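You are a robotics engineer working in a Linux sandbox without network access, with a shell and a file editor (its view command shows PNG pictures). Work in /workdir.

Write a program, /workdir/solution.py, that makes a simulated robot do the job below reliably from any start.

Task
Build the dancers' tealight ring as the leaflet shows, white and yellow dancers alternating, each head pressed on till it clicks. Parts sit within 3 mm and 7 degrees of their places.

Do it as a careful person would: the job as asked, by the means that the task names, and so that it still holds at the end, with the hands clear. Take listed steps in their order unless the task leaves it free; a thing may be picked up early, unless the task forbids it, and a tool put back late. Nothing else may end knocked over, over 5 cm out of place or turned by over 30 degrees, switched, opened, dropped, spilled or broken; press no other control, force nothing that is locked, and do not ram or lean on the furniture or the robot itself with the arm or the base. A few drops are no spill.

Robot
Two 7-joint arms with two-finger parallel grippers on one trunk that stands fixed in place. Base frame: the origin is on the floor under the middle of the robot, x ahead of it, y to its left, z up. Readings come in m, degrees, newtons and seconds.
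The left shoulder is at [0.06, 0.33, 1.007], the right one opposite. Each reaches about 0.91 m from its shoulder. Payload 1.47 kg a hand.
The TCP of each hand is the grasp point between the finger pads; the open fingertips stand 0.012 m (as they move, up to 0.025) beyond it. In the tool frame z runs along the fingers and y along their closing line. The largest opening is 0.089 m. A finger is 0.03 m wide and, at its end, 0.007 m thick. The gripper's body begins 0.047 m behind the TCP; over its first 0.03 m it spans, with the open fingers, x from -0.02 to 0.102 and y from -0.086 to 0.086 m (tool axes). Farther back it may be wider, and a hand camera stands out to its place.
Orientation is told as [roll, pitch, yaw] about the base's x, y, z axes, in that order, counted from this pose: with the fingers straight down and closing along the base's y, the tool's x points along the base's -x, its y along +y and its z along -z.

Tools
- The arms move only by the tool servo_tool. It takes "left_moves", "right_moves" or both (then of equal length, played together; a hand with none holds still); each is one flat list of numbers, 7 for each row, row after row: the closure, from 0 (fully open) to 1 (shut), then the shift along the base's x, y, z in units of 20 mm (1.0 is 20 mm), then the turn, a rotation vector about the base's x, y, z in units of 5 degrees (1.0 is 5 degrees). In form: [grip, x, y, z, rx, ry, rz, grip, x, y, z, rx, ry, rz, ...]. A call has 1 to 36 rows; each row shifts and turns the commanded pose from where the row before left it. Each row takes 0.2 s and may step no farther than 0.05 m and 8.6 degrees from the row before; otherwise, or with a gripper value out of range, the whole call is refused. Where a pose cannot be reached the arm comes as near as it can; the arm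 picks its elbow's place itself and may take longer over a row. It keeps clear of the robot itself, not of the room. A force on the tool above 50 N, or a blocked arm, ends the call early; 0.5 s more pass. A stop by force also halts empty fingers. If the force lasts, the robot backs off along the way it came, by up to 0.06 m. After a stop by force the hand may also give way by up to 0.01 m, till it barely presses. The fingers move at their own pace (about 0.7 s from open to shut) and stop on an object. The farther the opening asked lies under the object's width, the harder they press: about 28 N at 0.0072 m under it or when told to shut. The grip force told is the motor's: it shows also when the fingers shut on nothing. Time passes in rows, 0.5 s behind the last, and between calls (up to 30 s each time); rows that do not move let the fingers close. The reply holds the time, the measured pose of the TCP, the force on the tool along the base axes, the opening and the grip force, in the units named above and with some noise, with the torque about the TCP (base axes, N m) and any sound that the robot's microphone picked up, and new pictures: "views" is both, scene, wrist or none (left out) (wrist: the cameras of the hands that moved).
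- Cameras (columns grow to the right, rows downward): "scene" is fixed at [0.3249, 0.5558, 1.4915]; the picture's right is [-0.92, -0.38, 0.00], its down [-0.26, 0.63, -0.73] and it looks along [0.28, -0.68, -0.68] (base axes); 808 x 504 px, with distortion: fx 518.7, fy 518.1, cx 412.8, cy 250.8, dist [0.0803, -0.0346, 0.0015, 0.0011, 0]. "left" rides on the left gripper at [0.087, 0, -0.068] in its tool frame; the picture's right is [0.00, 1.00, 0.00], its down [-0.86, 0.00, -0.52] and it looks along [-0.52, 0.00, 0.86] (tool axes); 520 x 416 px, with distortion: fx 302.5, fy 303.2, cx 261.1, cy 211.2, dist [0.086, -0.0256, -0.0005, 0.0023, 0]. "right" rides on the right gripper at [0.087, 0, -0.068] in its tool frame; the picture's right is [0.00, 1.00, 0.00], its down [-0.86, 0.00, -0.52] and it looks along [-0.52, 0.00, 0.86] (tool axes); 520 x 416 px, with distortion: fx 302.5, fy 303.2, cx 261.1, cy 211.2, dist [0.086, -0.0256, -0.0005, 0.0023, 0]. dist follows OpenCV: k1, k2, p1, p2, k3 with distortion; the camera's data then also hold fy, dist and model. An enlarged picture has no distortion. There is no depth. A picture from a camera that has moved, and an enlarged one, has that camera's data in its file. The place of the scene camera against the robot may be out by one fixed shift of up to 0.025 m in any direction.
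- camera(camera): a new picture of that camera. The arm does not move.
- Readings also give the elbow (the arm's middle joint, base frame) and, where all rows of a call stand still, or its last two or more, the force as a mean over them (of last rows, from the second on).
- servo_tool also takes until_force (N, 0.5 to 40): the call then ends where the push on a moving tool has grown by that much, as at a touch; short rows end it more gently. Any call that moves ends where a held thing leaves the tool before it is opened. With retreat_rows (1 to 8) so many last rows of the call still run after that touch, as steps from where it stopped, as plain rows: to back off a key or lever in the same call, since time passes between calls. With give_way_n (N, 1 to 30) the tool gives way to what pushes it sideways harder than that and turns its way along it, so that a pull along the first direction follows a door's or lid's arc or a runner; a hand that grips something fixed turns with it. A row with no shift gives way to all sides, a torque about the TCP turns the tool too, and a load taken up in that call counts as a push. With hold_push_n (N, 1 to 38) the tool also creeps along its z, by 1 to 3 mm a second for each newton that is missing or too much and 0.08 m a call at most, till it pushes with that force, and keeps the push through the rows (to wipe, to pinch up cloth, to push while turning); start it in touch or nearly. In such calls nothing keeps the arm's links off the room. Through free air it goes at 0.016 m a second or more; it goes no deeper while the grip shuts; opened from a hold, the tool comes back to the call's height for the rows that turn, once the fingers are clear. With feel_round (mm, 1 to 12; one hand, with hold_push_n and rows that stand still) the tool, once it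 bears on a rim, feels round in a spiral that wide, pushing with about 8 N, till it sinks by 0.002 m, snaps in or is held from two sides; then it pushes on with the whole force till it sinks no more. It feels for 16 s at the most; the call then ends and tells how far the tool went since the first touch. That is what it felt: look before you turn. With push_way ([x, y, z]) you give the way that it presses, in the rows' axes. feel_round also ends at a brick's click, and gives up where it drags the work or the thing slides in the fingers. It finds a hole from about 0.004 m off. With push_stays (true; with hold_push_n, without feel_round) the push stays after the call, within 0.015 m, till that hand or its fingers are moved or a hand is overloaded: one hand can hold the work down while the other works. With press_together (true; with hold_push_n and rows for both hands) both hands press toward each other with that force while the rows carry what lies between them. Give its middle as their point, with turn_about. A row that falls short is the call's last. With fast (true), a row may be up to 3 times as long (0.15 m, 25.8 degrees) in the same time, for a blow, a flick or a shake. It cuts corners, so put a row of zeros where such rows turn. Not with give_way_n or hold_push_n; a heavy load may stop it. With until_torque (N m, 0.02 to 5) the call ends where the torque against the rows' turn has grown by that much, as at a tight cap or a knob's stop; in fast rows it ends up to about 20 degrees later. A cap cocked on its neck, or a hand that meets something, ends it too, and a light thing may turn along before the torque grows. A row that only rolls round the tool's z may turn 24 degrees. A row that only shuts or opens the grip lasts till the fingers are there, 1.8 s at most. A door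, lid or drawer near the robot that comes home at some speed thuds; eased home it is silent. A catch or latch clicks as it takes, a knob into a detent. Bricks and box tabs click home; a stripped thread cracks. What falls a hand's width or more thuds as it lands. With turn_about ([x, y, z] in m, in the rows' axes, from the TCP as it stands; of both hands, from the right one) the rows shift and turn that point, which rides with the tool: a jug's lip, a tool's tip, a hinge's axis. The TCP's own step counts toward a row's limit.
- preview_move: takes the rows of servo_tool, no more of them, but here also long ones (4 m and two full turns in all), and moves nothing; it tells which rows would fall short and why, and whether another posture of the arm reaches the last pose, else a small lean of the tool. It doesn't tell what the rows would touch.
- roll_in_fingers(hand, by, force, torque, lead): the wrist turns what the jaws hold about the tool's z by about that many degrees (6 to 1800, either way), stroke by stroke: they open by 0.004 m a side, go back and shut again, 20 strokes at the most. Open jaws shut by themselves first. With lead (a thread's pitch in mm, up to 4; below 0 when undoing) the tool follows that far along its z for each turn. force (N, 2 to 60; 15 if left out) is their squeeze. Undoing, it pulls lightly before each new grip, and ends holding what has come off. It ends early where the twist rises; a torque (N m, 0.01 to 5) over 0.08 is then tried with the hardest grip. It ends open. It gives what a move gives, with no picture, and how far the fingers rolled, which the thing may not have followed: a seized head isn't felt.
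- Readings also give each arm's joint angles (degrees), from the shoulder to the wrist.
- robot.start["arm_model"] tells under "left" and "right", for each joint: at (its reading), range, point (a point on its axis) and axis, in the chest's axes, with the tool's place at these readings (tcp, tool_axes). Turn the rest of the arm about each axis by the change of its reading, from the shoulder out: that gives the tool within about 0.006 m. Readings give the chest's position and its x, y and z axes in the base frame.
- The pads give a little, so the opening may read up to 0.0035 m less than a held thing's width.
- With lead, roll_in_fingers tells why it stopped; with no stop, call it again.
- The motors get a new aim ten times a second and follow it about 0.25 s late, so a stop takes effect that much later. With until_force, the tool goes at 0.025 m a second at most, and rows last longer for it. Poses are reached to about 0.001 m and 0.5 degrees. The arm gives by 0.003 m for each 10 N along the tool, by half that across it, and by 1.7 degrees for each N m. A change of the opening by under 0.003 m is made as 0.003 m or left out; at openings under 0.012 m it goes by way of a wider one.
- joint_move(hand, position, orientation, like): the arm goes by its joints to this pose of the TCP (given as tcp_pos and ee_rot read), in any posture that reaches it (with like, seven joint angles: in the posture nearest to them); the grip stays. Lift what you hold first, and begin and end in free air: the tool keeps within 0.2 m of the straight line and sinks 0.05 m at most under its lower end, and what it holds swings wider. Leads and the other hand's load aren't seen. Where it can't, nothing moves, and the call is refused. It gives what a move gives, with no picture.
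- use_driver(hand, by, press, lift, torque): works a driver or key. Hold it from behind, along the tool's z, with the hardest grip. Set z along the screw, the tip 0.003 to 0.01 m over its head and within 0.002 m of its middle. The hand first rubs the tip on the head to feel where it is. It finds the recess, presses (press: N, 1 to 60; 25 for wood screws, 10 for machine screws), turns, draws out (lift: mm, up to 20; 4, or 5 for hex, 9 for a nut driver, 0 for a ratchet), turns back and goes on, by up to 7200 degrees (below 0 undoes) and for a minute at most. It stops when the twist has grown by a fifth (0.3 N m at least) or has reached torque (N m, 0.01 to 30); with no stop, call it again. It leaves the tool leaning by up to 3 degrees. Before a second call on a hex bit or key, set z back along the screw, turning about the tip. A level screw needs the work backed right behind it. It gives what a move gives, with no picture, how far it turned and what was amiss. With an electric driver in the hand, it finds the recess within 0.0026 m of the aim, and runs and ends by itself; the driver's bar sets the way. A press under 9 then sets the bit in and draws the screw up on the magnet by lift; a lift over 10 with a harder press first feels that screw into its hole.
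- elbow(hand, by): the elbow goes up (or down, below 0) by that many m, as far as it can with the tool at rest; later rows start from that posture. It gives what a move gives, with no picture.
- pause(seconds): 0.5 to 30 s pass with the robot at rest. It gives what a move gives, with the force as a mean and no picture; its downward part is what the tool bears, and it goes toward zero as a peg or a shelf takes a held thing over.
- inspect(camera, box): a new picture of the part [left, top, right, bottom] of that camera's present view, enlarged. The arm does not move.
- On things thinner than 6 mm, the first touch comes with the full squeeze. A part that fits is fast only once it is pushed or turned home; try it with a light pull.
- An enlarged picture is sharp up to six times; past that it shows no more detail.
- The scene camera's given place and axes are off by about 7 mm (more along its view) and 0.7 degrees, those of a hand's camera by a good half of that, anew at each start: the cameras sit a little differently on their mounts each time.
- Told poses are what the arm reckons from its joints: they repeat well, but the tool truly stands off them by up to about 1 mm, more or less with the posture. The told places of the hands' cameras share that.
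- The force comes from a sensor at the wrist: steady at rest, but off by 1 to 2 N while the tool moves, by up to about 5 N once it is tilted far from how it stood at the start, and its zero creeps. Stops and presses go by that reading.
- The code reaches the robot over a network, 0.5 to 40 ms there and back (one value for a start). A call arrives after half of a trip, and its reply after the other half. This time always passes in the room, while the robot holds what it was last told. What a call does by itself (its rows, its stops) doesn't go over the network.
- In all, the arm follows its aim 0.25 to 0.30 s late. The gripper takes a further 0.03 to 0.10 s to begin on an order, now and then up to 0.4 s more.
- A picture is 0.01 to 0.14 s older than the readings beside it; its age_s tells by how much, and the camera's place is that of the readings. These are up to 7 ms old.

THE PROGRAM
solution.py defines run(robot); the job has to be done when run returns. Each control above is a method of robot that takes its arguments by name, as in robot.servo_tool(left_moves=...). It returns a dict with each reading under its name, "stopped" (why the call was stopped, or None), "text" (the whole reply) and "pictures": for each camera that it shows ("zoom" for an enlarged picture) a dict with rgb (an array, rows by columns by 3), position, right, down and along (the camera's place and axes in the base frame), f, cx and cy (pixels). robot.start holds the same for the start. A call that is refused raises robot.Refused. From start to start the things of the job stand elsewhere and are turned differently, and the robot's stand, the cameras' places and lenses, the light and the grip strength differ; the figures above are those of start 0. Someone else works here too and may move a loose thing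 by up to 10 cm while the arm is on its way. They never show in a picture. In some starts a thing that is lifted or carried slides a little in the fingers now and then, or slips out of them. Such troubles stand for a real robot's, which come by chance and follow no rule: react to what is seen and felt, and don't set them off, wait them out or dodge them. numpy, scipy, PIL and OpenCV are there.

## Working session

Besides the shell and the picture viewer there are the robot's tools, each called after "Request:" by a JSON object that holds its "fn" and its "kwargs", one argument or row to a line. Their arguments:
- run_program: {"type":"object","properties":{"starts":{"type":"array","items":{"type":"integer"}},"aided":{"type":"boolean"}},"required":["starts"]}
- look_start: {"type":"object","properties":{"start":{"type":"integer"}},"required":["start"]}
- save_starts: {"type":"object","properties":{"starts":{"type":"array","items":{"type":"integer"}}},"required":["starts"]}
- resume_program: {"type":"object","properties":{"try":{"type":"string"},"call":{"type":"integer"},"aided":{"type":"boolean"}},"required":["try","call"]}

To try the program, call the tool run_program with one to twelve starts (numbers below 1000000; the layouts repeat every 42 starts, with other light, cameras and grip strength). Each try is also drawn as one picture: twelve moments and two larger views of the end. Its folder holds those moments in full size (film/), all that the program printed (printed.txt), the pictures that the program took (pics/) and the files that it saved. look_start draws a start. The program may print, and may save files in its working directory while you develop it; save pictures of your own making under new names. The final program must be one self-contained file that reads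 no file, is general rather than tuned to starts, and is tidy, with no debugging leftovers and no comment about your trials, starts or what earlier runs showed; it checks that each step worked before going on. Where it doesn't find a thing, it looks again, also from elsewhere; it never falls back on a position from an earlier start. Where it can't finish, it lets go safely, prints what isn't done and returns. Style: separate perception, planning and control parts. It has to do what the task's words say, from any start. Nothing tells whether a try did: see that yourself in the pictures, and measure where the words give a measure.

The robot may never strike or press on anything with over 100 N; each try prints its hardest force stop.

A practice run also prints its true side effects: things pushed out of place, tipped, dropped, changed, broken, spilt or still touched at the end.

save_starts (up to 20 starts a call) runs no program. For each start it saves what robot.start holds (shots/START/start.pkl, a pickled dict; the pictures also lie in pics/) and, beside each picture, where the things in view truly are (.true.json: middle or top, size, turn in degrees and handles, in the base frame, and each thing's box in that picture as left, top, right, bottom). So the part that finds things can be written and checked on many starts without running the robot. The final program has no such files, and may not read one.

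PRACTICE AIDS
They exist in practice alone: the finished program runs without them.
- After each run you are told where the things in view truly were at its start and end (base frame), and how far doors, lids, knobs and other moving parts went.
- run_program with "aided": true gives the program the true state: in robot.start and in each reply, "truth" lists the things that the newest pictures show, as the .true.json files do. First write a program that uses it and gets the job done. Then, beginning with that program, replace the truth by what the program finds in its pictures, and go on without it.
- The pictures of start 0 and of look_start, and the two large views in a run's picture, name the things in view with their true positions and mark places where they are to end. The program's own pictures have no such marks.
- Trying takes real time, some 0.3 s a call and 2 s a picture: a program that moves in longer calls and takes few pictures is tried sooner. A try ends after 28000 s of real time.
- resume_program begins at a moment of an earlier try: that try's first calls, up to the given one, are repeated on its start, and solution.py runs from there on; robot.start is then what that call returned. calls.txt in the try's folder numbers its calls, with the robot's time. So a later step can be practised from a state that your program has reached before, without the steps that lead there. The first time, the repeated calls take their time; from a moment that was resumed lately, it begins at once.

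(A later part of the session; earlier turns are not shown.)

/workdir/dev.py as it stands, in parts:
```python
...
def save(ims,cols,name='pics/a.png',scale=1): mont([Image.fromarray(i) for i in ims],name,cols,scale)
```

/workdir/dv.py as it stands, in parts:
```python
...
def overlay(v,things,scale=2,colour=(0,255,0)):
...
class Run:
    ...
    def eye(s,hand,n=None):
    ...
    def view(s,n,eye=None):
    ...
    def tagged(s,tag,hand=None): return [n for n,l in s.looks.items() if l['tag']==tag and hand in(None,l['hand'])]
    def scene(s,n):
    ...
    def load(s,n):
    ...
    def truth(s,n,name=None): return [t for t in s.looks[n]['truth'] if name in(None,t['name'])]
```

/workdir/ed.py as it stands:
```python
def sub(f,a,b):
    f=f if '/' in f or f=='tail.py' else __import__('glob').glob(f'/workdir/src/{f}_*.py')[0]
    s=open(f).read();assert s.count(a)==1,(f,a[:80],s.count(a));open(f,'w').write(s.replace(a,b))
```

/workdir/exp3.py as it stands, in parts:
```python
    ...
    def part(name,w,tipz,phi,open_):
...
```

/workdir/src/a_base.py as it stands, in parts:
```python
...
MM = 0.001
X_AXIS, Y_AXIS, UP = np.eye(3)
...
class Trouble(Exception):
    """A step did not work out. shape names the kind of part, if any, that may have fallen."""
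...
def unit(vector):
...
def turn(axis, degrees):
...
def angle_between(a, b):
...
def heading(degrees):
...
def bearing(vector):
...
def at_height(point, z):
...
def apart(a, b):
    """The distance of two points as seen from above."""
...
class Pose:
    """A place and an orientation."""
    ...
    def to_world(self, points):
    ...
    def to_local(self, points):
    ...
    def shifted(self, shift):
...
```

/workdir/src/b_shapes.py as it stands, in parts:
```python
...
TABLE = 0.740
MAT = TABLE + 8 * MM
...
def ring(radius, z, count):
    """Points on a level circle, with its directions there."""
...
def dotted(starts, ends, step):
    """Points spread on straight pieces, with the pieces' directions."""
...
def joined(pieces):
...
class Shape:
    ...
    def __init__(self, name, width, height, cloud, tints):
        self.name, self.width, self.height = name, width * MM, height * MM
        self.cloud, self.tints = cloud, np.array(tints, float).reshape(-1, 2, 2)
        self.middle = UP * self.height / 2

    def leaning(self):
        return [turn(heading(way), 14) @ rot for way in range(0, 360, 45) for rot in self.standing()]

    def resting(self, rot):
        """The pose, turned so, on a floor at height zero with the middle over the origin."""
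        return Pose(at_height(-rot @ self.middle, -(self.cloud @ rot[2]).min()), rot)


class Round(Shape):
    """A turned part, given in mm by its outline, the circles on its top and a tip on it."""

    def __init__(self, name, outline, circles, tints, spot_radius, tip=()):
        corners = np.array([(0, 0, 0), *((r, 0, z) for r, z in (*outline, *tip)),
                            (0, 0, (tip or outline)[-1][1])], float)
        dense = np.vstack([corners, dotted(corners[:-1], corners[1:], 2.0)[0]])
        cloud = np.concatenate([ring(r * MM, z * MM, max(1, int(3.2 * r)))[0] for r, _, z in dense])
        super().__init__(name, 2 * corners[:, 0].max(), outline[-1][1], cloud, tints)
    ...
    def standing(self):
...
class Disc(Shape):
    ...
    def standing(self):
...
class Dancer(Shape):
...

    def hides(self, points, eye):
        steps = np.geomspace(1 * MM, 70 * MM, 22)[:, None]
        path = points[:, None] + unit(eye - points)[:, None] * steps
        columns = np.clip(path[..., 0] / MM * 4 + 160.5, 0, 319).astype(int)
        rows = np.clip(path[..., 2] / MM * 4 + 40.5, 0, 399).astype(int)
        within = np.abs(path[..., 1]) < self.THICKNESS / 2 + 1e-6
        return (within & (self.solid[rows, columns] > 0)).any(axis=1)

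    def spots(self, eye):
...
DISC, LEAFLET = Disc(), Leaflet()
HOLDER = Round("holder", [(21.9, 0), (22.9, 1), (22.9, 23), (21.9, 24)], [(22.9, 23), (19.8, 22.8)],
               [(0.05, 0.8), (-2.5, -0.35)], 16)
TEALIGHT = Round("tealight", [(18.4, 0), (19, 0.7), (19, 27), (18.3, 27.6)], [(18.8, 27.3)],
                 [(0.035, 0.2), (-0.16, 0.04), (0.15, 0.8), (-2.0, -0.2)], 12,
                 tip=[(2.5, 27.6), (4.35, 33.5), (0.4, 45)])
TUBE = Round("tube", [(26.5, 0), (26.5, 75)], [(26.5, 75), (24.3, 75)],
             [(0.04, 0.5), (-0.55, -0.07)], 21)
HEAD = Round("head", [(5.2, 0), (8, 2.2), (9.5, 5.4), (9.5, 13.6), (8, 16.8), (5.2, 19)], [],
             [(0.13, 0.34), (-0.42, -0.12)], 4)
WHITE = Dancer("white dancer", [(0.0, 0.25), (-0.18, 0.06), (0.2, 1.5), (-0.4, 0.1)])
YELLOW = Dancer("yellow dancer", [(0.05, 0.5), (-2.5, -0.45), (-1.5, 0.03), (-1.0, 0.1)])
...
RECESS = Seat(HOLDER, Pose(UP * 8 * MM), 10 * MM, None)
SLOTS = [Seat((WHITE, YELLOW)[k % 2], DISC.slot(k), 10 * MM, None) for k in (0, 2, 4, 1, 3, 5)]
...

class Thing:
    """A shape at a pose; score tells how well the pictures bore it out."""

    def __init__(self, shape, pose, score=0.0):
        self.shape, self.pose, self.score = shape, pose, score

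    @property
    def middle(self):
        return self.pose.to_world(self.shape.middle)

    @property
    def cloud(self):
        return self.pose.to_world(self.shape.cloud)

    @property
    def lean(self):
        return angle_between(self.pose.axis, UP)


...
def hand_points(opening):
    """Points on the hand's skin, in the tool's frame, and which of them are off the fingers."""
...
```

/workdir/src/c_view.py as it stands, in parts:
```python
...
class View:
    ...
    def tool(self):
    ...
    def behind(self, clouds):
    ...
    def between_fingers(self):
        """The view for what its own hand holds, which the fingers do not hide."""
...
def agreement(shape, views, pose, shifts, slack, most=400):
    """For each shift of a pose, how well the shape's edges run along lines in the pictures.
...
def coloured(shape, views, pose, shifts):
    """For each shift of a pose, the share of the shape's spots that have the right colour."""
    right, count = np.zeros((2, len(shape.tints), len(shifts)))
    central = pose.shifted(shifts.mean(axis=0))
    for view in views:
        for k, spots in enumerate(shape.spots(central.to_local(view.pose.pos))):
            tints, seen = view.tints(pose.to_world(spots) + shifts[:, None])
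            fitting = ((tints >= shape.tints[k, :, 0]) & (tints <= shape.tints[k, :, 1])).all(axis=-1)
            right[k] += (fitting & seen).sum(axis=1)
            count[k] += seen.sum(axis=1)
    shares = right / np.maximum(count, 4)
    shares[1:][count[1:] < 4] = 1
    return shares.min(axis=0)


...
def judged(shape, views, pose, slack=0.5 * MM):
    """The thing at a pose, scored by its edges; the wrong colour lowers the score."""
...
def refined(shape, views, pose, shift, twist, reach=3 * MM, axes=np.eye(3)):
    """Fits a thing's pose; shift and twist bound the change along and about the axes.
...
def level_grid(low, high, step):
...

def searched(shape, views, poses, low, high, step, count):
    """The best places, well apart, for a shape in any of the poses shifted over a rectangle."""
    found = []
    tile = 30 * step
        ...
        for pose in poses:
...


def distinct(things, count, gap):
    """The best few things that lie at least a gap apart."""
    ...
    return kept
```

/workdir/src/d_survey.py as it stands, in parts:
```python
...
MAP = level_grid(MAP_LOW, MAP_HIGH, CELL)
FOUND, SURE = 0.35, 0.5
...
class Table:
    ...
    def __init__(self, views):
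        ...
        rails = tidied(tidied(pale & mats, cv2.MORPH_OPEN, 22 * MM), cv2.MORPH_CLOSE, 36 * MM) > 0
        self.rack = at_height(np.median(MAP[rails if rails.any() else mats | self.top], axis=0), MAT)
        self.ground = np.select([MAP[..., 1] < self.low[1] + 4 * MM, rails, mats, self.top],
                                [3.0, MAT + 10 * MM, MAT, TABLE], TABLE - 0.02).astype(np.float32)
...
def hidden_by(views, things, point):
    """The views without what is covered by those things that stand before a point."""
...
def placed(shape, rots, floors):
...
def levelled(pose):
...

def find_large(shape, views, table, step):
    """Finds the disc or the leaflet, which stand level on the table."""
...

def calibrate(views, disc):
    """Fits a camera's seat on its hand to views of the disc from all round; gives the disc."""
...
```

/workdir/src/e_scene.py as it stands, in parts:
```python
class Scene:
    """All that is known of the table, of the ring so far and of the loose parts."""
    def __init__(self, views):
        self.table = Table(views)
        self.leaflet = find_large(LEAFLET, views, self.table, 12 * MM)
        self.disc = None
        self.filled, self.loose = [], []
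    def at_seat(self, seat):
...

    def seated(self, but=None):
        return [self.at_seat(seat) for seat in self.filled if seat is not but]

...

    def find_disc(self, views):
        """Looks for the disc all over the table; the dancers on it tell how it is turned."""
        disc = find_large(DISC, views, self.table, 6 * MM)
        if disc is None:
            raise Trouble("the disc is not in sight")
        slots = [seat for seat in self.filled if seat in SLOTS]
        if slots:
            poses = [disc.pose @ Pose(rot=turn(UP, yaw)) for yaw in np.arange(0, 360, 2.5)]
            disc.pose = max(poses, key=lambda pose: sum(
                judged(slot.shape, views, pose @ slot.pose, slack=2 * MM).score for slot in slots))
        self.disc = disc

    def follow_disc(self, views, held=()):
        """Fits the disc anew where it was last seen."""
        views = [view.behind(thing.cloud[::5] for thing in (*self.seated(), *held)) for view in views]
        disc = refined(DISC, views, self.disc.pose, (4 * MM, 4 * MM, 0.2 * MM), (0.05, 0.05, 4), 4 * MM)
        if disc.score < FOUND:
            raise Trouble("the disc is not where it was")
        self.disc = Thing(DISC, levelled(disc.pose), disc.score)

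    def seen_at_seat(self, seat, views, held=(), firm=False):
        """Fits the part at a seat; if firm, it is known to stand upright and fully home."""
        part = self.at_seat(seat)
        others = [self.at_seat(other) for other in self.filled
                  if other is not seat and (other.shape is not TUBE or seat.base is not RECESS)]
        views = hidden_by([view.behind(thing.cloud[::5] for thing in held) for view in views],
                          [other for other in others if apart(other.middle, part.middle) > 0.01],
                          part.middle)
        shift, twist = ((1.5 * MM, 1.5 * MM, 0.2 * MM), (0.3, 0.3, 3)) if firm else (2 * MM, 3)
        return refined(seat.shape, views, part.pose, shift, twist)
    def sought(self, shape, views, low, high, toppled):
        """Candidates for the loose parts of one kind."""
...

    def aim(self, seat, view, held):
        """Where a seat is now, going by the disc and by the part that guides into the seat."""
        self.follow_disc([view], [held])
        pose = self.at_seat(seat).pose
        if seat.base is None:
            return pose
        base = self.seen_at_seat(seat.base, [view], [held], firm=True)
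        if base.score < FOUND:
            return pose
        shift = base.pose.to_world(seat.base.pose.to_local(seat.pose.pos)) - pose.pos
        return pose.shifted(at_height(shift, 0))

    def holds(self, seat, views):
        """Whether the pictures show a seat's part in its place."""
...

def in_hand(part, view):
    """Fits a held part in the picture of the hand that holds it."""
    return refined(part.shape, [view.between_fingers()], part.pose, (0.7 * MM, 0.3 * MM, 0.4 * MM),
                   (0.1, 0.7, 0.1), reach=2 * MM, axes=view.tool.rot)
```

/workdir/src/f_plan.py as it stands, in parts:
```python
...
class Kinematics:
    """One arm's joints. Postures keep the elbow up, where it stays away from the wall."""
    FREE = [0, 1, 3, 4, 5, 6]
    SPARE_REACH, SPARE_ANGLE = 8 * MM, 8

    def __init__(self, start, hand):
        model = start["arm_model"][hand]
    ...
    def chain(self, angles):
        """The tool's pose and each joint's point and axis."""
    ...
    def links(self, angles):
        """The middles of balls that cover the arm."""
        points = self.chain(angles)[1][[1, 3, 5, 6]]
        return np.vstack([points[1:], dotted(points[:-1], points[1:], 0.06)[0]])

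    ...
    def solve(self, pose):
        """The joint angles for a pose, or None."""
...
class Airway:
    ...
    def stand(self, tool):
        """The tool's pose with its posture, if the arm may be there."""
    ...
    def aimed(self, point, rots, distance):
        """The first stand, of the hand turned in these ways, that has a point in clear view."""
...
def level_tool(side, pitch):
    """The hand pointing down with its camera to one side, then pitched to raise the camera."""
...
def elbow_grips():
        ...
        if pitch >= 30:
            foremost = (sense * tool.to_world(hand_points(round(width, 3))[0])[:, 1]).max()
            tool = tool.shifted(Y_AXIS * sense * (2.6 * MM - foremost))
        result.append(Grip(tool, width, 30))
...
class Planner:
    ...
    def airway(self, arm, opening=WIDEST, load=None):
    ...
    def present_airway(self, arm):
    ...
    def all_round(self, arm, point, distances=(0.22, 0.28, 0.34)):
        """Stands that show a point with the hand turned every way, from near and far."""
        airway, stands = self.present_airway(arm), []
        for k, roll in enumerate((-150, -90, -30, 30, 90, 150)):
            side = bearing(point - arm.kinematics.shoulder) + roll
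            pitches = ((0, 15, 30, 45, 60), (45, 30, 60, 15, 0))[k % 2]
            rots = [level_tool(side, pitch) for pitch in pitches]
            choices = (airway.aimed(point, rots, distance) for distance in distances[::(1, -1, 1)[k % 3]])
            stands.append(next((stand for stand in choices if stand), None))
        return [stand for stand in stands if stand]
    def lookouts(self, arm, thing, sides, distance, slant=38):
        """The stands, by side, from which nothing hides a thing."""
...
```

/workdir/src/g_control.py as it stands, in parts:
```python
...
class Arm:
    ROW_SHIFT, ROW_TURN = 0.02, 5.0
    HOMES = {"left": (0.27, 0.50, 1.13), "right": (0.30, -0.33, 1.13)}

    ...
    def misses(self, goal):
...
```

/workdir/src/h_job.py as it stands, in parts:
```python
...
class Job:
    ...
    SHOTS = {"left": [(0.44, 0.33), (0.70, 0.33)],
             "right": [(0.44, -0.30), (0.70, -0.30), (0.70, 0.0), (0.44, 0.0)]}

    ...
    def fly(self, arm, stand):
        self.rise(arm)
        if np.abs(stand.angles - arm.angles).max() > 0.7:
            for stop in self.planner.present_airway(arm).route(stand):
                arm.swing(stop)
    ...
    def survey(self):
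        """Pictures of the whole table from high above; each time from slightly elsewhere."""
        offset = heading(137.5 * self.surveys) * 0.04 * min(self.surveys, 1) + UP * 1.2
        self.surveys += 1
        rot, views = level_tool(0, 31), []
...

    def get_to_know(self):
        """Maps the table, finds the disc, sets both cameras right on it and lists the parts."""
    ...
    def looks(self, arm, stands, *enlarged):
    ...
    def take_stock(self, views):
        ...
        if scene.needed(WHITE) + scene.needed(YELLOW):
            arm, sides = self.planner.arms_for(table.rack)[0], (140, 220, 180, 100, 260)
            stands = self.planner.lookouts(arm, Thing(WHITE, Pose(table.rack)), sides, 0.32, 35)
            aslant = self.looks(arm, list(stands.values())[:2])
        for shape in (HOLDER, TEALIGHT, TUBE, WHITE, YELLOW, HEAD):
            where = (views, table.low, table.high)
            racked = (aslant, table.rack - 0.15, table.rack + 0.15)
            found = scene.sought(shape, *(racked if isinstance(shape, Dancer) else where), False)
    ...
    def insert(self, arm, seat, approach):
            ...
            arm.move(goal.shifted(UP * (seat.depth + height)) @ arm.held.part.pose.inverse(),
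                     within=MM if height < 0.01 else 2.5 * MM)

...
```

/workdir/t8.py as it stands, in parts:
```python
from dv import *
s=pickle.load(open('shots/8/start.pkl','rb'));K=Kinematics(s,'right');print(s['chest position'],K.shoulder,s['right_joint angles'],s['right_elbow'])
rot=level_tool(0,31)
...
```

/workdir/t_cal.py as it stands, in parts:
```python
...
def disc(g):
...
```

View /workdir/pics/a.png

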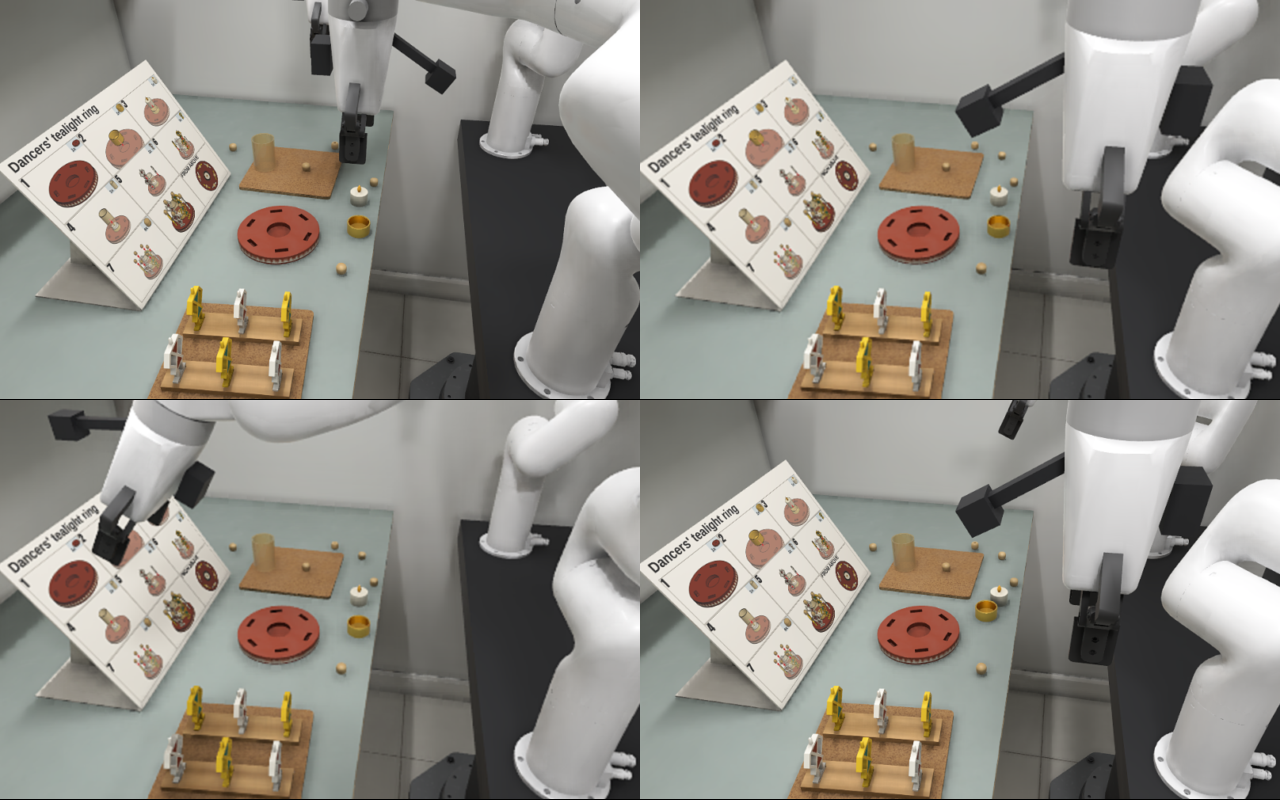

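```bash
cd /workdir && grep -v "look \|    \. " runs/014_start0/log.txt | head -8 | cut -c1-220; cat > t1.py <<'E'
from dv import *
R=Run('014_start0')
ns=R.tagged('get_to_know','left')[:3];vs=[R.view(n,R.eye('left',ns[0])) for n in ns]
sc=R.scene(ns[0])
ims=[overlay(v,[sc.disc],1.2) for v in vs]
try: calibrate(vs,sc.disc)
except Trouble as e: print(e)
save(ims,3)
for s in range(20):
    st=pickle.load(open(f'shots/{s}/start.pkl','rb'));K=Kinematics(st,'right')
    home=K.solve(Pose((0.48,-0.33,1.13),level_tool(0,0)))
    def edge(a):
        _,p,ax=K.chain(a);return (p[3]-ax[3]*.085)[1]-.045
    e=[edge(a) for a in np.linspace(st['right_joint angles'],home,20)]
    print(s,np.round([e[0],min(e),e[-1]],3),np.round(st['right_joint angles'][:3]),end=' | ')
print(home)
E
python t1.py
```

```text
[ 16   20.7] find_disc disc [ 0.6921 -0.0318  0.749 ] lean 0.0 yaw 6.5 sc 0.68 | err [ 5.1 -2.8  0. ] tilt 0 yaw -83.0 ; leaflet [ 0.8551 -0.0196  0.8699] lean 0.0 yaw -0.1 sc 0.84 (2.0s)
[ 34   44.5] calibrate 6 views disc [ 0.6881 -0.0292  0.749 ] lean 0.0 yaw 6.4 sc 0.90 | err [ 1.1 -0.2  0. ] tilt 0 yaw -83.0 mount [ 1.1943 -0.2928 -2.7043] [-0.3553 -0.4053 -0.1389] bias 1.6 (0.2s)
[ 40   54.6] calibrate TROUBLE the pictures of the disc do not agree
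[ 40   54.6] !!!! TROUBLE the pictures of the disc do not agree @ get_to_know/calibrate
[ 55   71.6] find_disc disc [ 0.6886 -0.0286  0.749 ] lean 0.0 yaw 6.6 sc 0.70 | err [1.6 0.4 0. ] tilt 0 yaw -83.0 ; leaflet [ 0.8525 -0.0173  0.8699] lean 0.0 yaw -0.0 sc 0.84 (1.8s)
[ 73   94.6] calibrate 6 views disc [ 0.688  -0.0293  0.749 ] lean 0.0 yaw 6.0 sc 0.91 | err [ 1.  -0.3  0. ] tilt 0 yaw -83.0 mount [ 1.629   0.4336 -3.2157] [-0.2232 -0.5746  0.1449] bias 1.0 (0.2s)
[ 79  106.2] calibrate TROUBLE the pictures of the disc do not agree
[ 79  106.2] !!!! TROUBLE the pictures of the disc do not agree @ get_to_know/calibrate
0 [-0.587 -0.587 -0.46 ] [ 78. -37. -46.] | 1 [-0.562 -0.562 -0.46 ] [-68.  29.  85.] | 2 [-0.453 -0.462 -0.46 ] [ 42.  -8. -14.] | 3 [-0.562 -0.562 -0.46 ] [-61.  36.  88.] | 4 [-0.521 -0.521 -0.46 ] [ 69. -16. -56.] | 5 [-0.572 -0.572 -0.46 ] [ 80. -33. -48.] | 6 [-0.588 -0.588 -0.46 ] [ 68. -34. -50.] | 7 [-0.463 -0.467 -0.46 ] [ 53. -10. -24.] | 8 [-0.427 -0.46  -0.46 ] [23. -0.  4.] | 9 [-0.445 -0.461 -0.46 ] [36. -7. -8.] | 10 [-0.561 -0.561 -0.46 ] [ 80. -30. -48.] | 11 [-0.562 -0.562 -0.46 ] [ 99. -25. -86.] | 12 [-0.517 -0.517 -0.46 ] [ 86. -21. -51.] | 13 [-0.544 -0.544 -0.46 ] [-72.  27.  99.] | 14 [-0.359 -0.46  -0.46 ] [-75. -22.  59.] | 15 [-0.578 -0.581 -0.46 ] [106. -38. -73.] | 16 [-0.486 -0.486 -0.46 ] [ 47. -20. -11.] | 17 [-0.6  -0.6  -0.46] [ 74. -41. -42.] | 18 [-0.431 -0.46  -0.46 ] [37. -8.  4.] | 19 [-0.552 -0.552 -0.46 ] [ 69. -24. -56.] | [ -0.0112 -10.1345   0.     101.0614   0.007   89.0802   0.0184]
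```

View /workdir/pics/a.png

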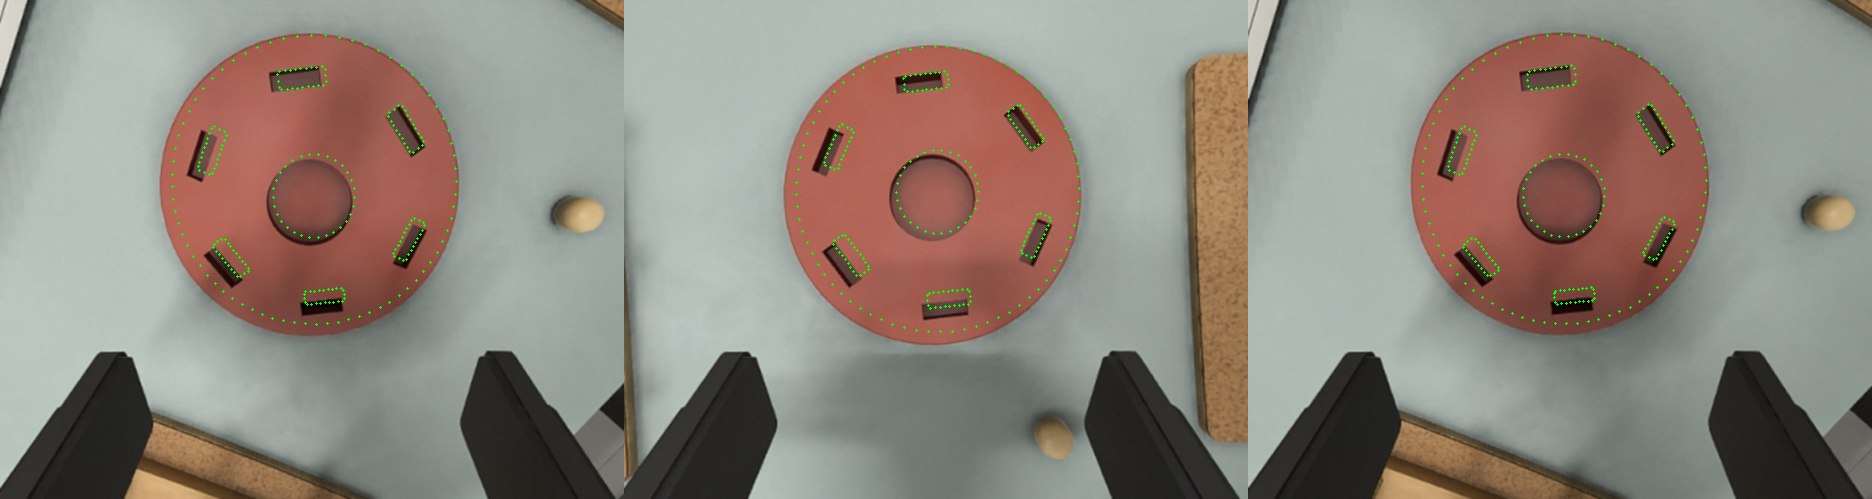

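```bash
cd /workdir && cat > p1.py <<'E'
from ed import sub
# ---- shapes: occlusion and the assembly
sub('b','''        self.middle = UP * self.height / 2

    def leaning(self):''','''        self.middle = UP * self.height / 2
        self.bounds = np.array([cloud.min(axis=0), cloud.max(axis=0)])

    def hides(self, points, eye):
        """Which of the points the thing covers from the eye; all is in its own frame."""
        ways = unit(eye - points) + 1e-9
        walls = (self.bounds[:, None] - points) / ways
        first, last = np.maximum(walls.min(axis=0).max(axis=1), MM), walls.max(axis=0).min(axis=1)
        hidden = last > first
        steps = first[hidden, None] + (last - first)[hidden, None] * np.linspace(0, 1, 20) ** 1.5
        path = points[hidden, None] + ways[hidden, None] * steps[..., None]
        hidden[hidden] = self.contains(path).any(axis=1)
        return hidden

    def contains(self, points):
        return np.hypot(points[..., 0], points[..., 1]) < self.width / 2

    def leaning(self):''')
sub('b','''    def hides(self, points, eye):
        steps = np.geomspace(1 * MM, 70 * MM, 22)[:, None]
        path = points[:, None] + unit(eye - points)[:, None] * steps
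        columns = np.clip(path[..., 0] / MM * 4 + 160.5, 0, 319).astype(int)
        rows = np.clip(path[..., 2] / MM * 4 + 40.5, 0, 399).astype(int)
        within = np.abs(path[..., 1]) < self.THICKNESS / 2 + 1e-6
        return (within & (self.solid[rows, columns] > 0)).any(axis=1)
''','''    def contains(self, points):
        return self.solid[(points[..., 2] / MM * 4 + 40.5).astype(int),
                          (points[..., 0] / MM * 4 + 160.5).astype(int)] > 0
''')
sub('b','''        walls = (self.bounds[:, None] - points) / ways''','''        walls = (self.bounds[:, None] - points) / ways''')
sub('b','''self.bounds = np.array([cloud.min(axis=0), cloud.max(axis=0)])''','''self.bounds = np.array([cloud.min(axis=0) - 1e-6, cloud.max(axis=0) + 1e-6])''')
sub('b','[(0.0, 0.25), (-0.18, 0.06), (0.2, 1.5)','[(0.025, 0.19), (-0.15, 0.07), (0.2, 1.5)')
sub('b','''class Thing:
''','''class Assembly(Disc):
    """The disc with the parts at these seats; if bare, the parts only hide the disc's edges."""

    def __init__(self, seats, bare=False):
        super().__init__()
        self.seats, self.bare = seats, bare

    def in_sight(self, points, eye, but=None):
        seen = points[:, 2] > self.height - 2 * MM
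        for seat in self.seats:
            if seat is not but and seat.shape is not TUBE:
                seen &= ~seat.shape.hides(seat.pose.to_local(points), seat.pose.to_local(eye))
        return seen

    def edges(self, eye):
        pieces = [tuple(column[self.in_sight(self.lines[0], eye)] for column in self.lines)]
        for seat in () if self.bare else self.seats:
            points, ways = seat.shape.edges(seat.pose.to_local(eye))
            points, ways = seat.pose.to_world(points[::2]), ways[::2] @ seat.pose.rot.T
            seen = self.in_sight(points, eye, but=seat)
            pieces.append((points[seen], ways[seen]))
        return joined(pieces)

    def spots(self, eye):
        points = np.vstack([ring(radius * MM, self.height, 18)[0] for radius in (42, 73)])
        return [points[self.in_sight(points, eye)]]


class Thing:
''')
# ---- search
s=open('src/c_view.py').read()
a=s.index('def searched(');b=s.index('def distinct(')
s=s[:a]+'''def searched(shape, views, trials, step, count):
    """The best places, well apart, for a shape; each trial is a pose with shifts to try."""
    found = []
    for pose, shifts in trials:
        tiles = (shifts - shifts.min(axis=0, initial=np.inf)) // (30 * step) @ (1, 1000, 0)
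        for tile in (shifts[tiles == number] for number in np.unique(tiles)):
            centre = pose.to_world(shape.middle) + tile.mean(axis=0)
            near = [view for view in views if angle_between(view.pose.axis, centre - view.pose.pos) < 55]
            tile = tile[coloured(shape, near, pose, tile) > 0.35]
            if len(tile):
                scores = agreement(shape, near, pose, tile, 0.5 * step, most=70)
                found += [Thing(shape, pose.shifted(tile[k]), scores[k]) for k in np.argsort(-scores)[:12]]
    return distinct(found, count, 4 * step)


def likely_trials(shape, views, poses, grid, step):
    """Each pose with those shifts of a level grid where the pictures show the shape's colour."""
    @functools.lru_cache(maxsize=None)
    def layer(level):
        right, count = np.zeros((2, *grid.shape[:2]))
        for view in views:
            tints, seen = view.tints(grid + UP * level * step)
            right += seen & shape.has_colour(tints, 0)
            count += seen
        return right / np.maximum(count, 1)

    for pose in poses:
        cells = np.rint(pose.to_world(shape.spots(pose.to_local(UP * 10))[0]) / step).astype(int)
        share = np.mean([np.roll(layer(z), (-x, -y), axis=(0, 1)) for x, y, z in cells], axis=0)
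        yield pose, grid[share > 0.3]


'''+s[b:]
open('src/c_view.py','w').write(s)
sub('c','''            fitting = ((tints >= shape.tints[k, :, 0]) & (tints <= shape.tints[k, :, 1])).all(axis=-1)
            right[k] += (fitting & seen).sum(axis=1)''','''            right[k] += (shape.has_colour(tints, k) & seen).sum(axis=1)''')
sub('b','''    def hides(self, points, eye):
        """Which''','''    def has_colour(self, tints, rank):
        return ((tints >= self.tints[rank, :, 0]) & (tints <= self.tints[rank, :, 1])).all(axis=-1)

    def hides(self, points, eye):
        """Which''')
s=open('src/d_survey.py').read()
a=s.index('def find_large(');b=s.index('def calibrate(')
s=s[:a]+'''def large_candidates(shape, views, table, step):
    """Rough places for the disc or the leaflet, which stand level on the table."""
    shifts = level_grid(table.low, table.high + (0.1, 0, 0), step).reshape(-1, 3)
    trials = [(pose, shifts) for pose in placed(shape, shape.standing(), [TABLE])]
    return [thing.pose for thing in searched(shape, views, trials, step, 3)]


def fitted_level(shape, views, pose, reach):
    """Fits a large thing that stands level on the table."""
    fit = refined(shape, views, pose, (reach, reach, reach / 6), (0.1, 0.1, 4), reach)
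    return judged(shape, views, levelled(fit.pose), slack=reach / 6)


def best_of(things, least):
    return max((thing for thing in things if thing.score > least), key=lambda thing: thing.score,
               default=None)


def find_parts(shape, views, low, high, poses, count):
    """Candidates for a loose part in a rectangle of the table, the likeliest first."""
    step = 2.5 * MM if shape is HEAD else 4 * MM
    trials = likely_trials(shape, views, poses, level_grid(low, high, step), step)
    fits = [refined(shape, views, thing.pose, 4 * MM, 1 if shape is HEAD else 5, reach=step)
            for thing in searched(shape, views, trials, step, 3 * count + 9) if thing.score > 0.4 * FOUND]
    return distinct([fit for fit in fits if fit.score > FOUND], count + 3, 0.7 * shape.width)


def find_again(thing, views, floors, rots, radius):
    """The best fit near where a thing was thought to be, in any of the given attitudes."""
    shape, step = thing.shape, max(1.5 * MM, radius / 15)
    shifts = level_grid(thing.middle - radius, thing.middle + radius, step).reshape(-1, 3)
    rough = [hit for pose in placed(shape, rots, floors)
             for hit in searched(shape, views, [(pose, shifts)], step, 1)]
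    rough = sorted(rough, key=lambda hit: -hit.score)[:6] + [thing]
    return best_of([refined(shape, views, hit.pose, 3 * MM, 8, reach=1.2 * step) for hit in rough], -1)


'''+s[b:]
open('src/d_survey.py','w').write(s)
sub('d','''        self.rack = at_height(np.median(MAP[rails if rails.any() else mats | self.top], axis=0), MAT)
''','''        labels = cv2.connectedComponents(mats.astype(np.uint8))[1]
        rack = MAP[(labels == np.bincount(labels[rails & mats], minlength=1).argmax()) & self.top]
        self.rack = at_height((rack.min(axis=0) + rack.max(axis=0)) / 2, MAT)
''')
sub('e','''        self.leaflet = find_large(LEAFLET, views, self.table, 12 * MM)
''','''        self.leaflet = best_of([fitted_level(LEAFLET, views, pose, 18 * MM) for pose
                                in large_candidates(LEAFLET, views, self.table, 12 * MM)], FOUND)
''')
s=open('src/e_scene.py').read()
a=s.index('    def find_disc(');b=s.index('    def seen_at_seat(')
s=s[:a]+'''    def find_disc(self, views):
        """Looks for the disc with all that is on it: first where it was, then all over the table."""
        whole = Assembly(self.filled)
        found = self.disc and best_of([fitted_level(whole, views, self.disc.pose, 6 * MM)], SURE)
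        if not found:
            poses = large_candidates(DISC, views, self.table, 6 * MM)
            if any(seat in SLOTS for seat in self.filled):
                turned = [pose @ Pose(rot=turn(UP, yaw)) for pose in poses[:1] for yaw in range(0, 360, 5)]
                poses = sorted(turned, key=lambda pose: -judged(whole, views, pose, 3 * MM).score)[:4]
            poses += [self.disc.pose] if self.disc else []
            found = best_of([fitted_level(whole, views, pose, 9 * MM) for pose in poses], FOUND)
        if not found:
            raise Trouble("the disc is not in sight")
        self.disc = Thing(DISC, found.pose, found.score)

    def follow_disc(self, views):
        """Fits the disc anew where it was last seen."""
        found = fitted_level(Assembly(self.filled), views, self.disc.pose, 4 * MM)
        if found.score < FOUND:
            raise Trouble("the disc is not where it was")
        self.disc = Thing(DISC, found.pose, found.score)

'''+s[b:]
a=s.index('    def aim(');b=s.index('    def holds(')
s=s[:a]+'''    def aim(self, seat, view, held):
        """Where a seat is now, going by the disc or by the part that guides into the seat."""
        views = [view.behind([held.cloud[::5]])]
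        self.follow_disc(views)
        if seat.base is None:
            bare = Assembly(self.filled, bare=True)
            return fitted_level(bare, views, self.disc.pose, 1.5 * MM).pose @ seat.pose
        pose, base = self.at_seat(seat).pose, self.seen_at_seat(seat.base, views, firm=True)
        shift = base.pose.to_world(seat.base.pose.to_local(seat.pose.pos)) - pose.pos
        return pose.shifted(at_height(shift, 0)) if base.score > FOUND else pose

'''+s[b:]
a=s.index('def in_hand(')
s=s[:a]+'''def in_hand(part, view):
    """Fits a held part in the picture of the hand that holds it; it may have slid down."""
    views, axes = [view.between_fingers()], view.tool.rot
    slides = np.arange(2, 20, 0.7)[:, None] * MM * unit(axes[:, 1] * axes[2, 1] - UP)
    slide = slides[agreement(part.shape, views, part.pose, slides, 0.6 * MM).argmax()]
    kept, slid = (refined(part.shape, views, pose, (0.7 * MM, 0.3 * MM, 0.5 * MM), (0.1, 0.7, 0.1),
                          reach=2 * MM, axes=axes) for pose in (part.pose, part.pose.shifted(slide)))
    return slid if slid.score > kept.score + 0.06 else kept
'''
open('src/e_scene.py','w').write(s)
sub('e','def seen_at_seat(self, seat, views, held=(), firm=False):','def seen_at_seat(self, seat, views, firm=False):')
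sub('e','''        others = [self.at_seat(other) for other in self.filled
                  if other is not seat and (other.shape is not TUBE or seat.base is not RECESS)]
        views = hidden_by([view.behind(thing.cloud[::5] for thing in held) for view in views],
                          [other for other in others if apart(other.middle, part.middle) > 0.01],
                          part.middle)
''','''        others = [other for other in self.seated() if apart(other.middle, part.middle) > 0.01]
        views = hidden_by(views, others, part.middle)
''')
sub('e','''    def seated(self, but=None):
        return [self.at_seat(seat) for seat in self.filled if seat is not but]''','''    def seated(self):
        return [self.at_seat(seat) for seat in self.filled]''')
# ---- planning
sub('f','''        """The middles of balls that cover the arm."""
        points = self.chain(angles)[1][[1, 3, 5, 6]]
        return np.vstack([points[1:], dotted(points[:-1], points[1:], 0.06)[0]])''','''        """The middles of balls that cover the arm; the elbow's housing stands out sideways."""
        _, points, axes = self.chain(angles)
        housing, points = points[3] - self.HOUSING * axes[3], points[[1, 3, 5, 6]]
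        return np.vstack([housing, points[1:], dotted(points[:-1], points[1:], 0.06)[0]])''')
sub('f','''    SPARE_REACH, SPARE_ANGLE = 8 * MM, 8
''','''    SPARE_REACH, SPARE_ANGLE = 8 * MM, 8
    HOUSING = 0.058
''')
sub('f','''            rots = [level_tool(side, pitch) for pitch in pitches]
            choices = (airway.aimed(point, rots, distance) for distance in distances[::(1, -1, 1)[k % 3]])
''','''            choices = (airway.aimed(point, [turn(heading(outward - 90), lean) @ level_tool(outward + roll, pitch)
                                            for pitch in pitches], distance)
                       for lean in (0, 20, 35) for distance in distances[::(1, -1, 1)[k % 3]])
''')
sub('f','''        airway, stands = self.present_airway(arm), []
        for k, roll in enumerate((-150, -90, -30, 30, 90, 150)):
            side = bearing(point - arm.kinematics.shoulder) + roll
''','''        airway, stands = self.present_airway(arm), []
        outward = bearing(point - arm.kinematics.shoulder)
        for k, roll in enumerate((-150, -90, -30, 30, 90, 150)):
''')
sub('f','''            foremost = (sense * tool.to_world(hand_points(round(width, 3))[0])[:, 1]).max()
''','''            foremost = (sense * tool.to_world(hand_points(round(width, 3))[0])[:, 1]).max()
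''')
sub('g','"right": (0.30, -0.33, 1.13)','"right": (0.48, -0.325, 1.13)')
sub('h','"right": [(0.44, -0.30), (0.70, -0.30), (0.70, 0.0), (0.44, 0.0)]','"right": [(0.44, -0.325), (0.70, -0.325), (0.70, 0.0), (0.46, 0.0)]')
sub('h','''        offset = heading(137.5 * self.surveys) * 0.04 * min(self.surveys, 1) + UP * 1.2
''','''        offset = (X_AXIS + UP) * 0.02 * (self.surveys % 3) + UP * 1.2
''')
sub('h','''        if np.abs(stand.angles - arm.angles).max() > 0.7:
''','''        shift, twist = arm.misses(stand.pose)
        if shift > 3 * MM or twist > 2:
''')
sub('h','''(140, 220, 180, 100, 260)
            stands = self.planner.lookouts(arm, Thing(WHITE, Pose(table.rack)), sides, 0.32, 35)
            aslant = self.looks(arm, list(stands.values())[:2])''','''(150, 180, 210, 120, 240)
            stands = self.planner.lookouts(arm, Thing(WHITE, Pose(table.rack)), sides, 0.34, 35)
            aslant = self.looks(arm, list(stands.values())[:3])''')
sub('h','table.rack - 0.15, table.rack + 0.15','table.rack - 0.2, table.rack + 0.2')
sub('h','''                     within=MM if height < 0.01 else 2.5 * MM)''','''                     guarded=height < 0.01, within=MM if height < 0.01 else 2.5 * MM)''')
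E
python p1.py && cat > t1.py <<'E'
from dv import *
for name in ('014_start3','014_start1','014_start8'):
    R=Run(name)
    vs=[R.view(n) for n in R.tagged('survey')[:6]] if name!='014_start8' else [R.view(n) for n in R.tagged('survey')[-12:-6]]
    t=time.time();sc=Scene(vs);sc.find_disc(vs);print(name,sc.table.rack,np.mean([t['centre'] for t in truth(int(name[9:])) if t['name']=='dancer'],axis=0),sc.leaflet.score,sc.disc.score,sc.disc.pose.pos,time.time()-t)
    asl=[R.view(n) for n in R.tagged('take_stock')[:2]]
    for shape in (HOLDER,TEALIGHT,TUBE,WHITE,YELLOW,HEAD):
        for top in (False,True):
            t=time.time()
            f=sc.sought(shape,*((asl,sc.table.rack-.2,sc.table.rack+.2) if isinstance(shape,Dancer) and not top else (vs,sc.table.low,sc.table.high)),top)
            print('  ',shape.name,top,[(round(x.score,2),round(x.lean)) for x in f],round(time.time()-t,1))
E
python t1.py
```

```text
014_start3 [0.577 0.282 0.748] [0.5767 0.282  0.791 ] 0.8962199156018834 0.830700419259237 [0.6188 0.0091 0.74  ] 4.697584867477417
   holder False [(0.89, 4), (0.35, 5)] 0.7
   holder True [(0.91, 175), (0.5, 96), (0.48, 96), (0.44, 173)] 5.4
   tealight False [(0.9, 1)] 0.4
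   tealight True [(0.9, 1), (0.45, 87), (0.37, 90), (0.36, 94)] 4.8
   tube False [(0.77, 0)] 0.8
   tube True [(0.77, 0), (0.56, 94), (0.5, 96), (0.41, 100)] 10.1
   white dancer False [(0.52, 0), (0.51, 1), (0.5, 0)] 1.1
   white dancer True [(0.73, 5), (0.71, 5), (0.69, 5), (0.69, 5), (0.68, 5), (0.59, 5)] 24.5
   yellow dancer False [(0.53, 1), (0.51, 1), (0.49, 0)] 0.4
   yellow dancer True [(0.51, 0), (0.47, 1), (0.45, 0)] 7.6
   head False [(0.77, 0), (0.77, 0), (0.76, 0), (0.75, 0), (0.68, 0), (0.64, 0), (0.43, 0)] 1.6
   head True [(0.77, 0), (0.77, 0), (0.76, 0), (0.75, 0), (0.64, 0), (0.61, 0), (0.43, 0), (0.4, 0)] 2.0
014_start1 [0.486 0.283 0.748] [0.4815 0.2825 0.791 ] 0.8996117981973132 0.8204302202550748 [0.4927 0.0184 0.74  ] 5.944535970687866
   holder False [(0.9, 1), (0.37, 4)] 0.9
   holder True [(0.92, 179), (0.47, 92), (0.42, 87), (0.4, 92)] 8.0
   tealight False [(0.87, 1)] 0.6
   tealight True [(0.87, 1)] 7.4
   tube False [(0.78, 1), (0.41, 2)] 0.8
   tube True [(0.78, 1), (0.51, 178), (0.5, 89), (0.46, 87)] 11.5
   white dancer False [(0.56, 0), (0.56, 1), (0.51, 0), (0.38, 4)] 1.2
   white dancer True [(0.53, 1), (0.49, 1), (0.45, 3), (0.45, 2)] 34.6
   yellow dancer False [(0.61, 0), (0.55, 0), (0.52, 0)] 0.5
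   yellow dancer True [(0.54, 2), (0.51, 1), (0.49, 1)] 9.4
   head False [(0.8, 0), (0.78, 0), (0.75, 0), (0.72, 0), (0.71, 0), (0.7, 0), (0.41, 0), (0.4, 0), (0.39, 0)] 1.8
   head True [(0.8, 0), (0.78, 0), (0.75, 0), (0.72, 0), (0.71, 0), (0.7, 0), (0.41, 0), (0.4, 0), (0.39, 0)] 2.1
014_start8 [0.528 0.394 0.748] [0.5285 0.3942 0.791 ] 0.8877497012379897 0.7734870292726489 [0.5367 0.1112 0.74  ] 5.957426071166992
   holder False [(0.86, 2)] 0.9
   holder True [(0.88, 177), (0.57, 96), (0.55, 90), (0.52, 91)] 6.9
   tealight False [(0.9, 1)] 0.6
   tealight True [(0.9, 1), (0.47, 93), (0.42, 85)] 6.4
   tube False [(0.75, 0)] 0.8
   tube True [(0.75, 0), (0.6, 96), (0.6, 95), (0.51, 88)] 10.9
   white dancer False [(0.58, 1), (0.57, 0), (0.53, 0), (0.39, 2), (0.39, 6)] 1.2
   white dancer True [(0.68, 14), (0.67, 5), (0.59, 12), (0.47, 1), (0.36, 7)] 28.4
   yellow dancer False [(0.58, 0), (0.55, 0), (0.54, 0)] 0.4
   yellow dancer True [(0.56, 1), (0.47, 1)] 8.9
   head False [(0.8, 0), (0.76, 0), (0.76, 0), (0.72, 0), (0.68, 0), (0.67, 0), (0.45, 0), (0.37, 0), (0.36, 0)] 1.8
   head True [(0.8, 0), (0.76, 0), (0.76, 0), (0.72, 0), (0.67, 0), (0.65, 0), (0.45, 0), (0.4, 0), (0.39, 0)] 2.2
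```

```bash
cd /workdir && cat > t1.py <<'E'
from dv import *
ims=[]
for name in ('014_start3','014_start8'):
    R=Run(name)
    vs=[R.view(n) for n in R.tagged('survey')[:6]] if name!='014_start8' else [R.view(n) for n in R.tagged('survey')[-12:-6]]
    sc=Scene(vs);sc.find_disc(vs)
    f=sc.sought(WHITE,vs,sc.table.low,sc.table.high,True)+sc.sought(TUBE,vs,sc.table.low,sc.table.high,True)+sc.sought(HOLDER,vs,sc.table.low,sc.table.high,True)
    print(sc.table.low,sc.table.high,[(x.shape.name[0],x.middle.round(3)) for x in f])
    ims+=[overlay(v,f,1.2) for v in vs]
save(ims,4,scale=.8)
E
python t1.py
```

```text
[ 0.4   -0.592  0.   ] [1.    0.644 0.   ] [('w', array([ 0.402, -0.065,  0.806])), ('w', array([0.402, 0.401, 0.803])), ('w', array([ 0.402, -0.376,  0.802])), ('w', array([0.402, 0.486, 0.791])), ('w', array([ 0.402, -0.156,  0.805])), ('w', array([0.402, 0.299, 0.802])), ('t', array([ 0.682, -0.223,  0.786])), ('t', array([0.632, 0.33 , 0.765])), ('t', array([0.526, 0.332, 0.769])), ('t', array([0.536, 0.226, 0.776])), ('h', array([ 0.452, -0.231,  0.75 ])), ('h', array([0.496, 0.241, 0.765])), ('h', array([0.654, 0.233, 0.762])), ('h', array([ 0.684, -0.225,  0.75 ]))]
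[ 0.348 -0.492  0.   ] [1.03  0.732 0.   ] [('w', array([0.36 , 0.227, 0.79 ])), ('w', array([0.423, 0.405, 0.802])), ('w', array([ 0.36 , -0.146,  0.802])), ('w', array([0.532, 0.348, 0.793])), ('w', array([ 0.354, -0.182,  0.784])), ('t', array([ 0.631, -0.126,  0.786])), ('t', array([0.55 , 0.455, 0.773])), ('t', array([0.484, 0.447, 0.789])), ('t', array([0.58 , 0.356, 0.769])), ('h', array([0.384, 0.068, 0.752])), ('h', array([0.531, 0.426, 0.778])), ('h', array([0.455, 0.341, 0.769])), ('h', array([0.609, 0.355, 0.771]))]
```

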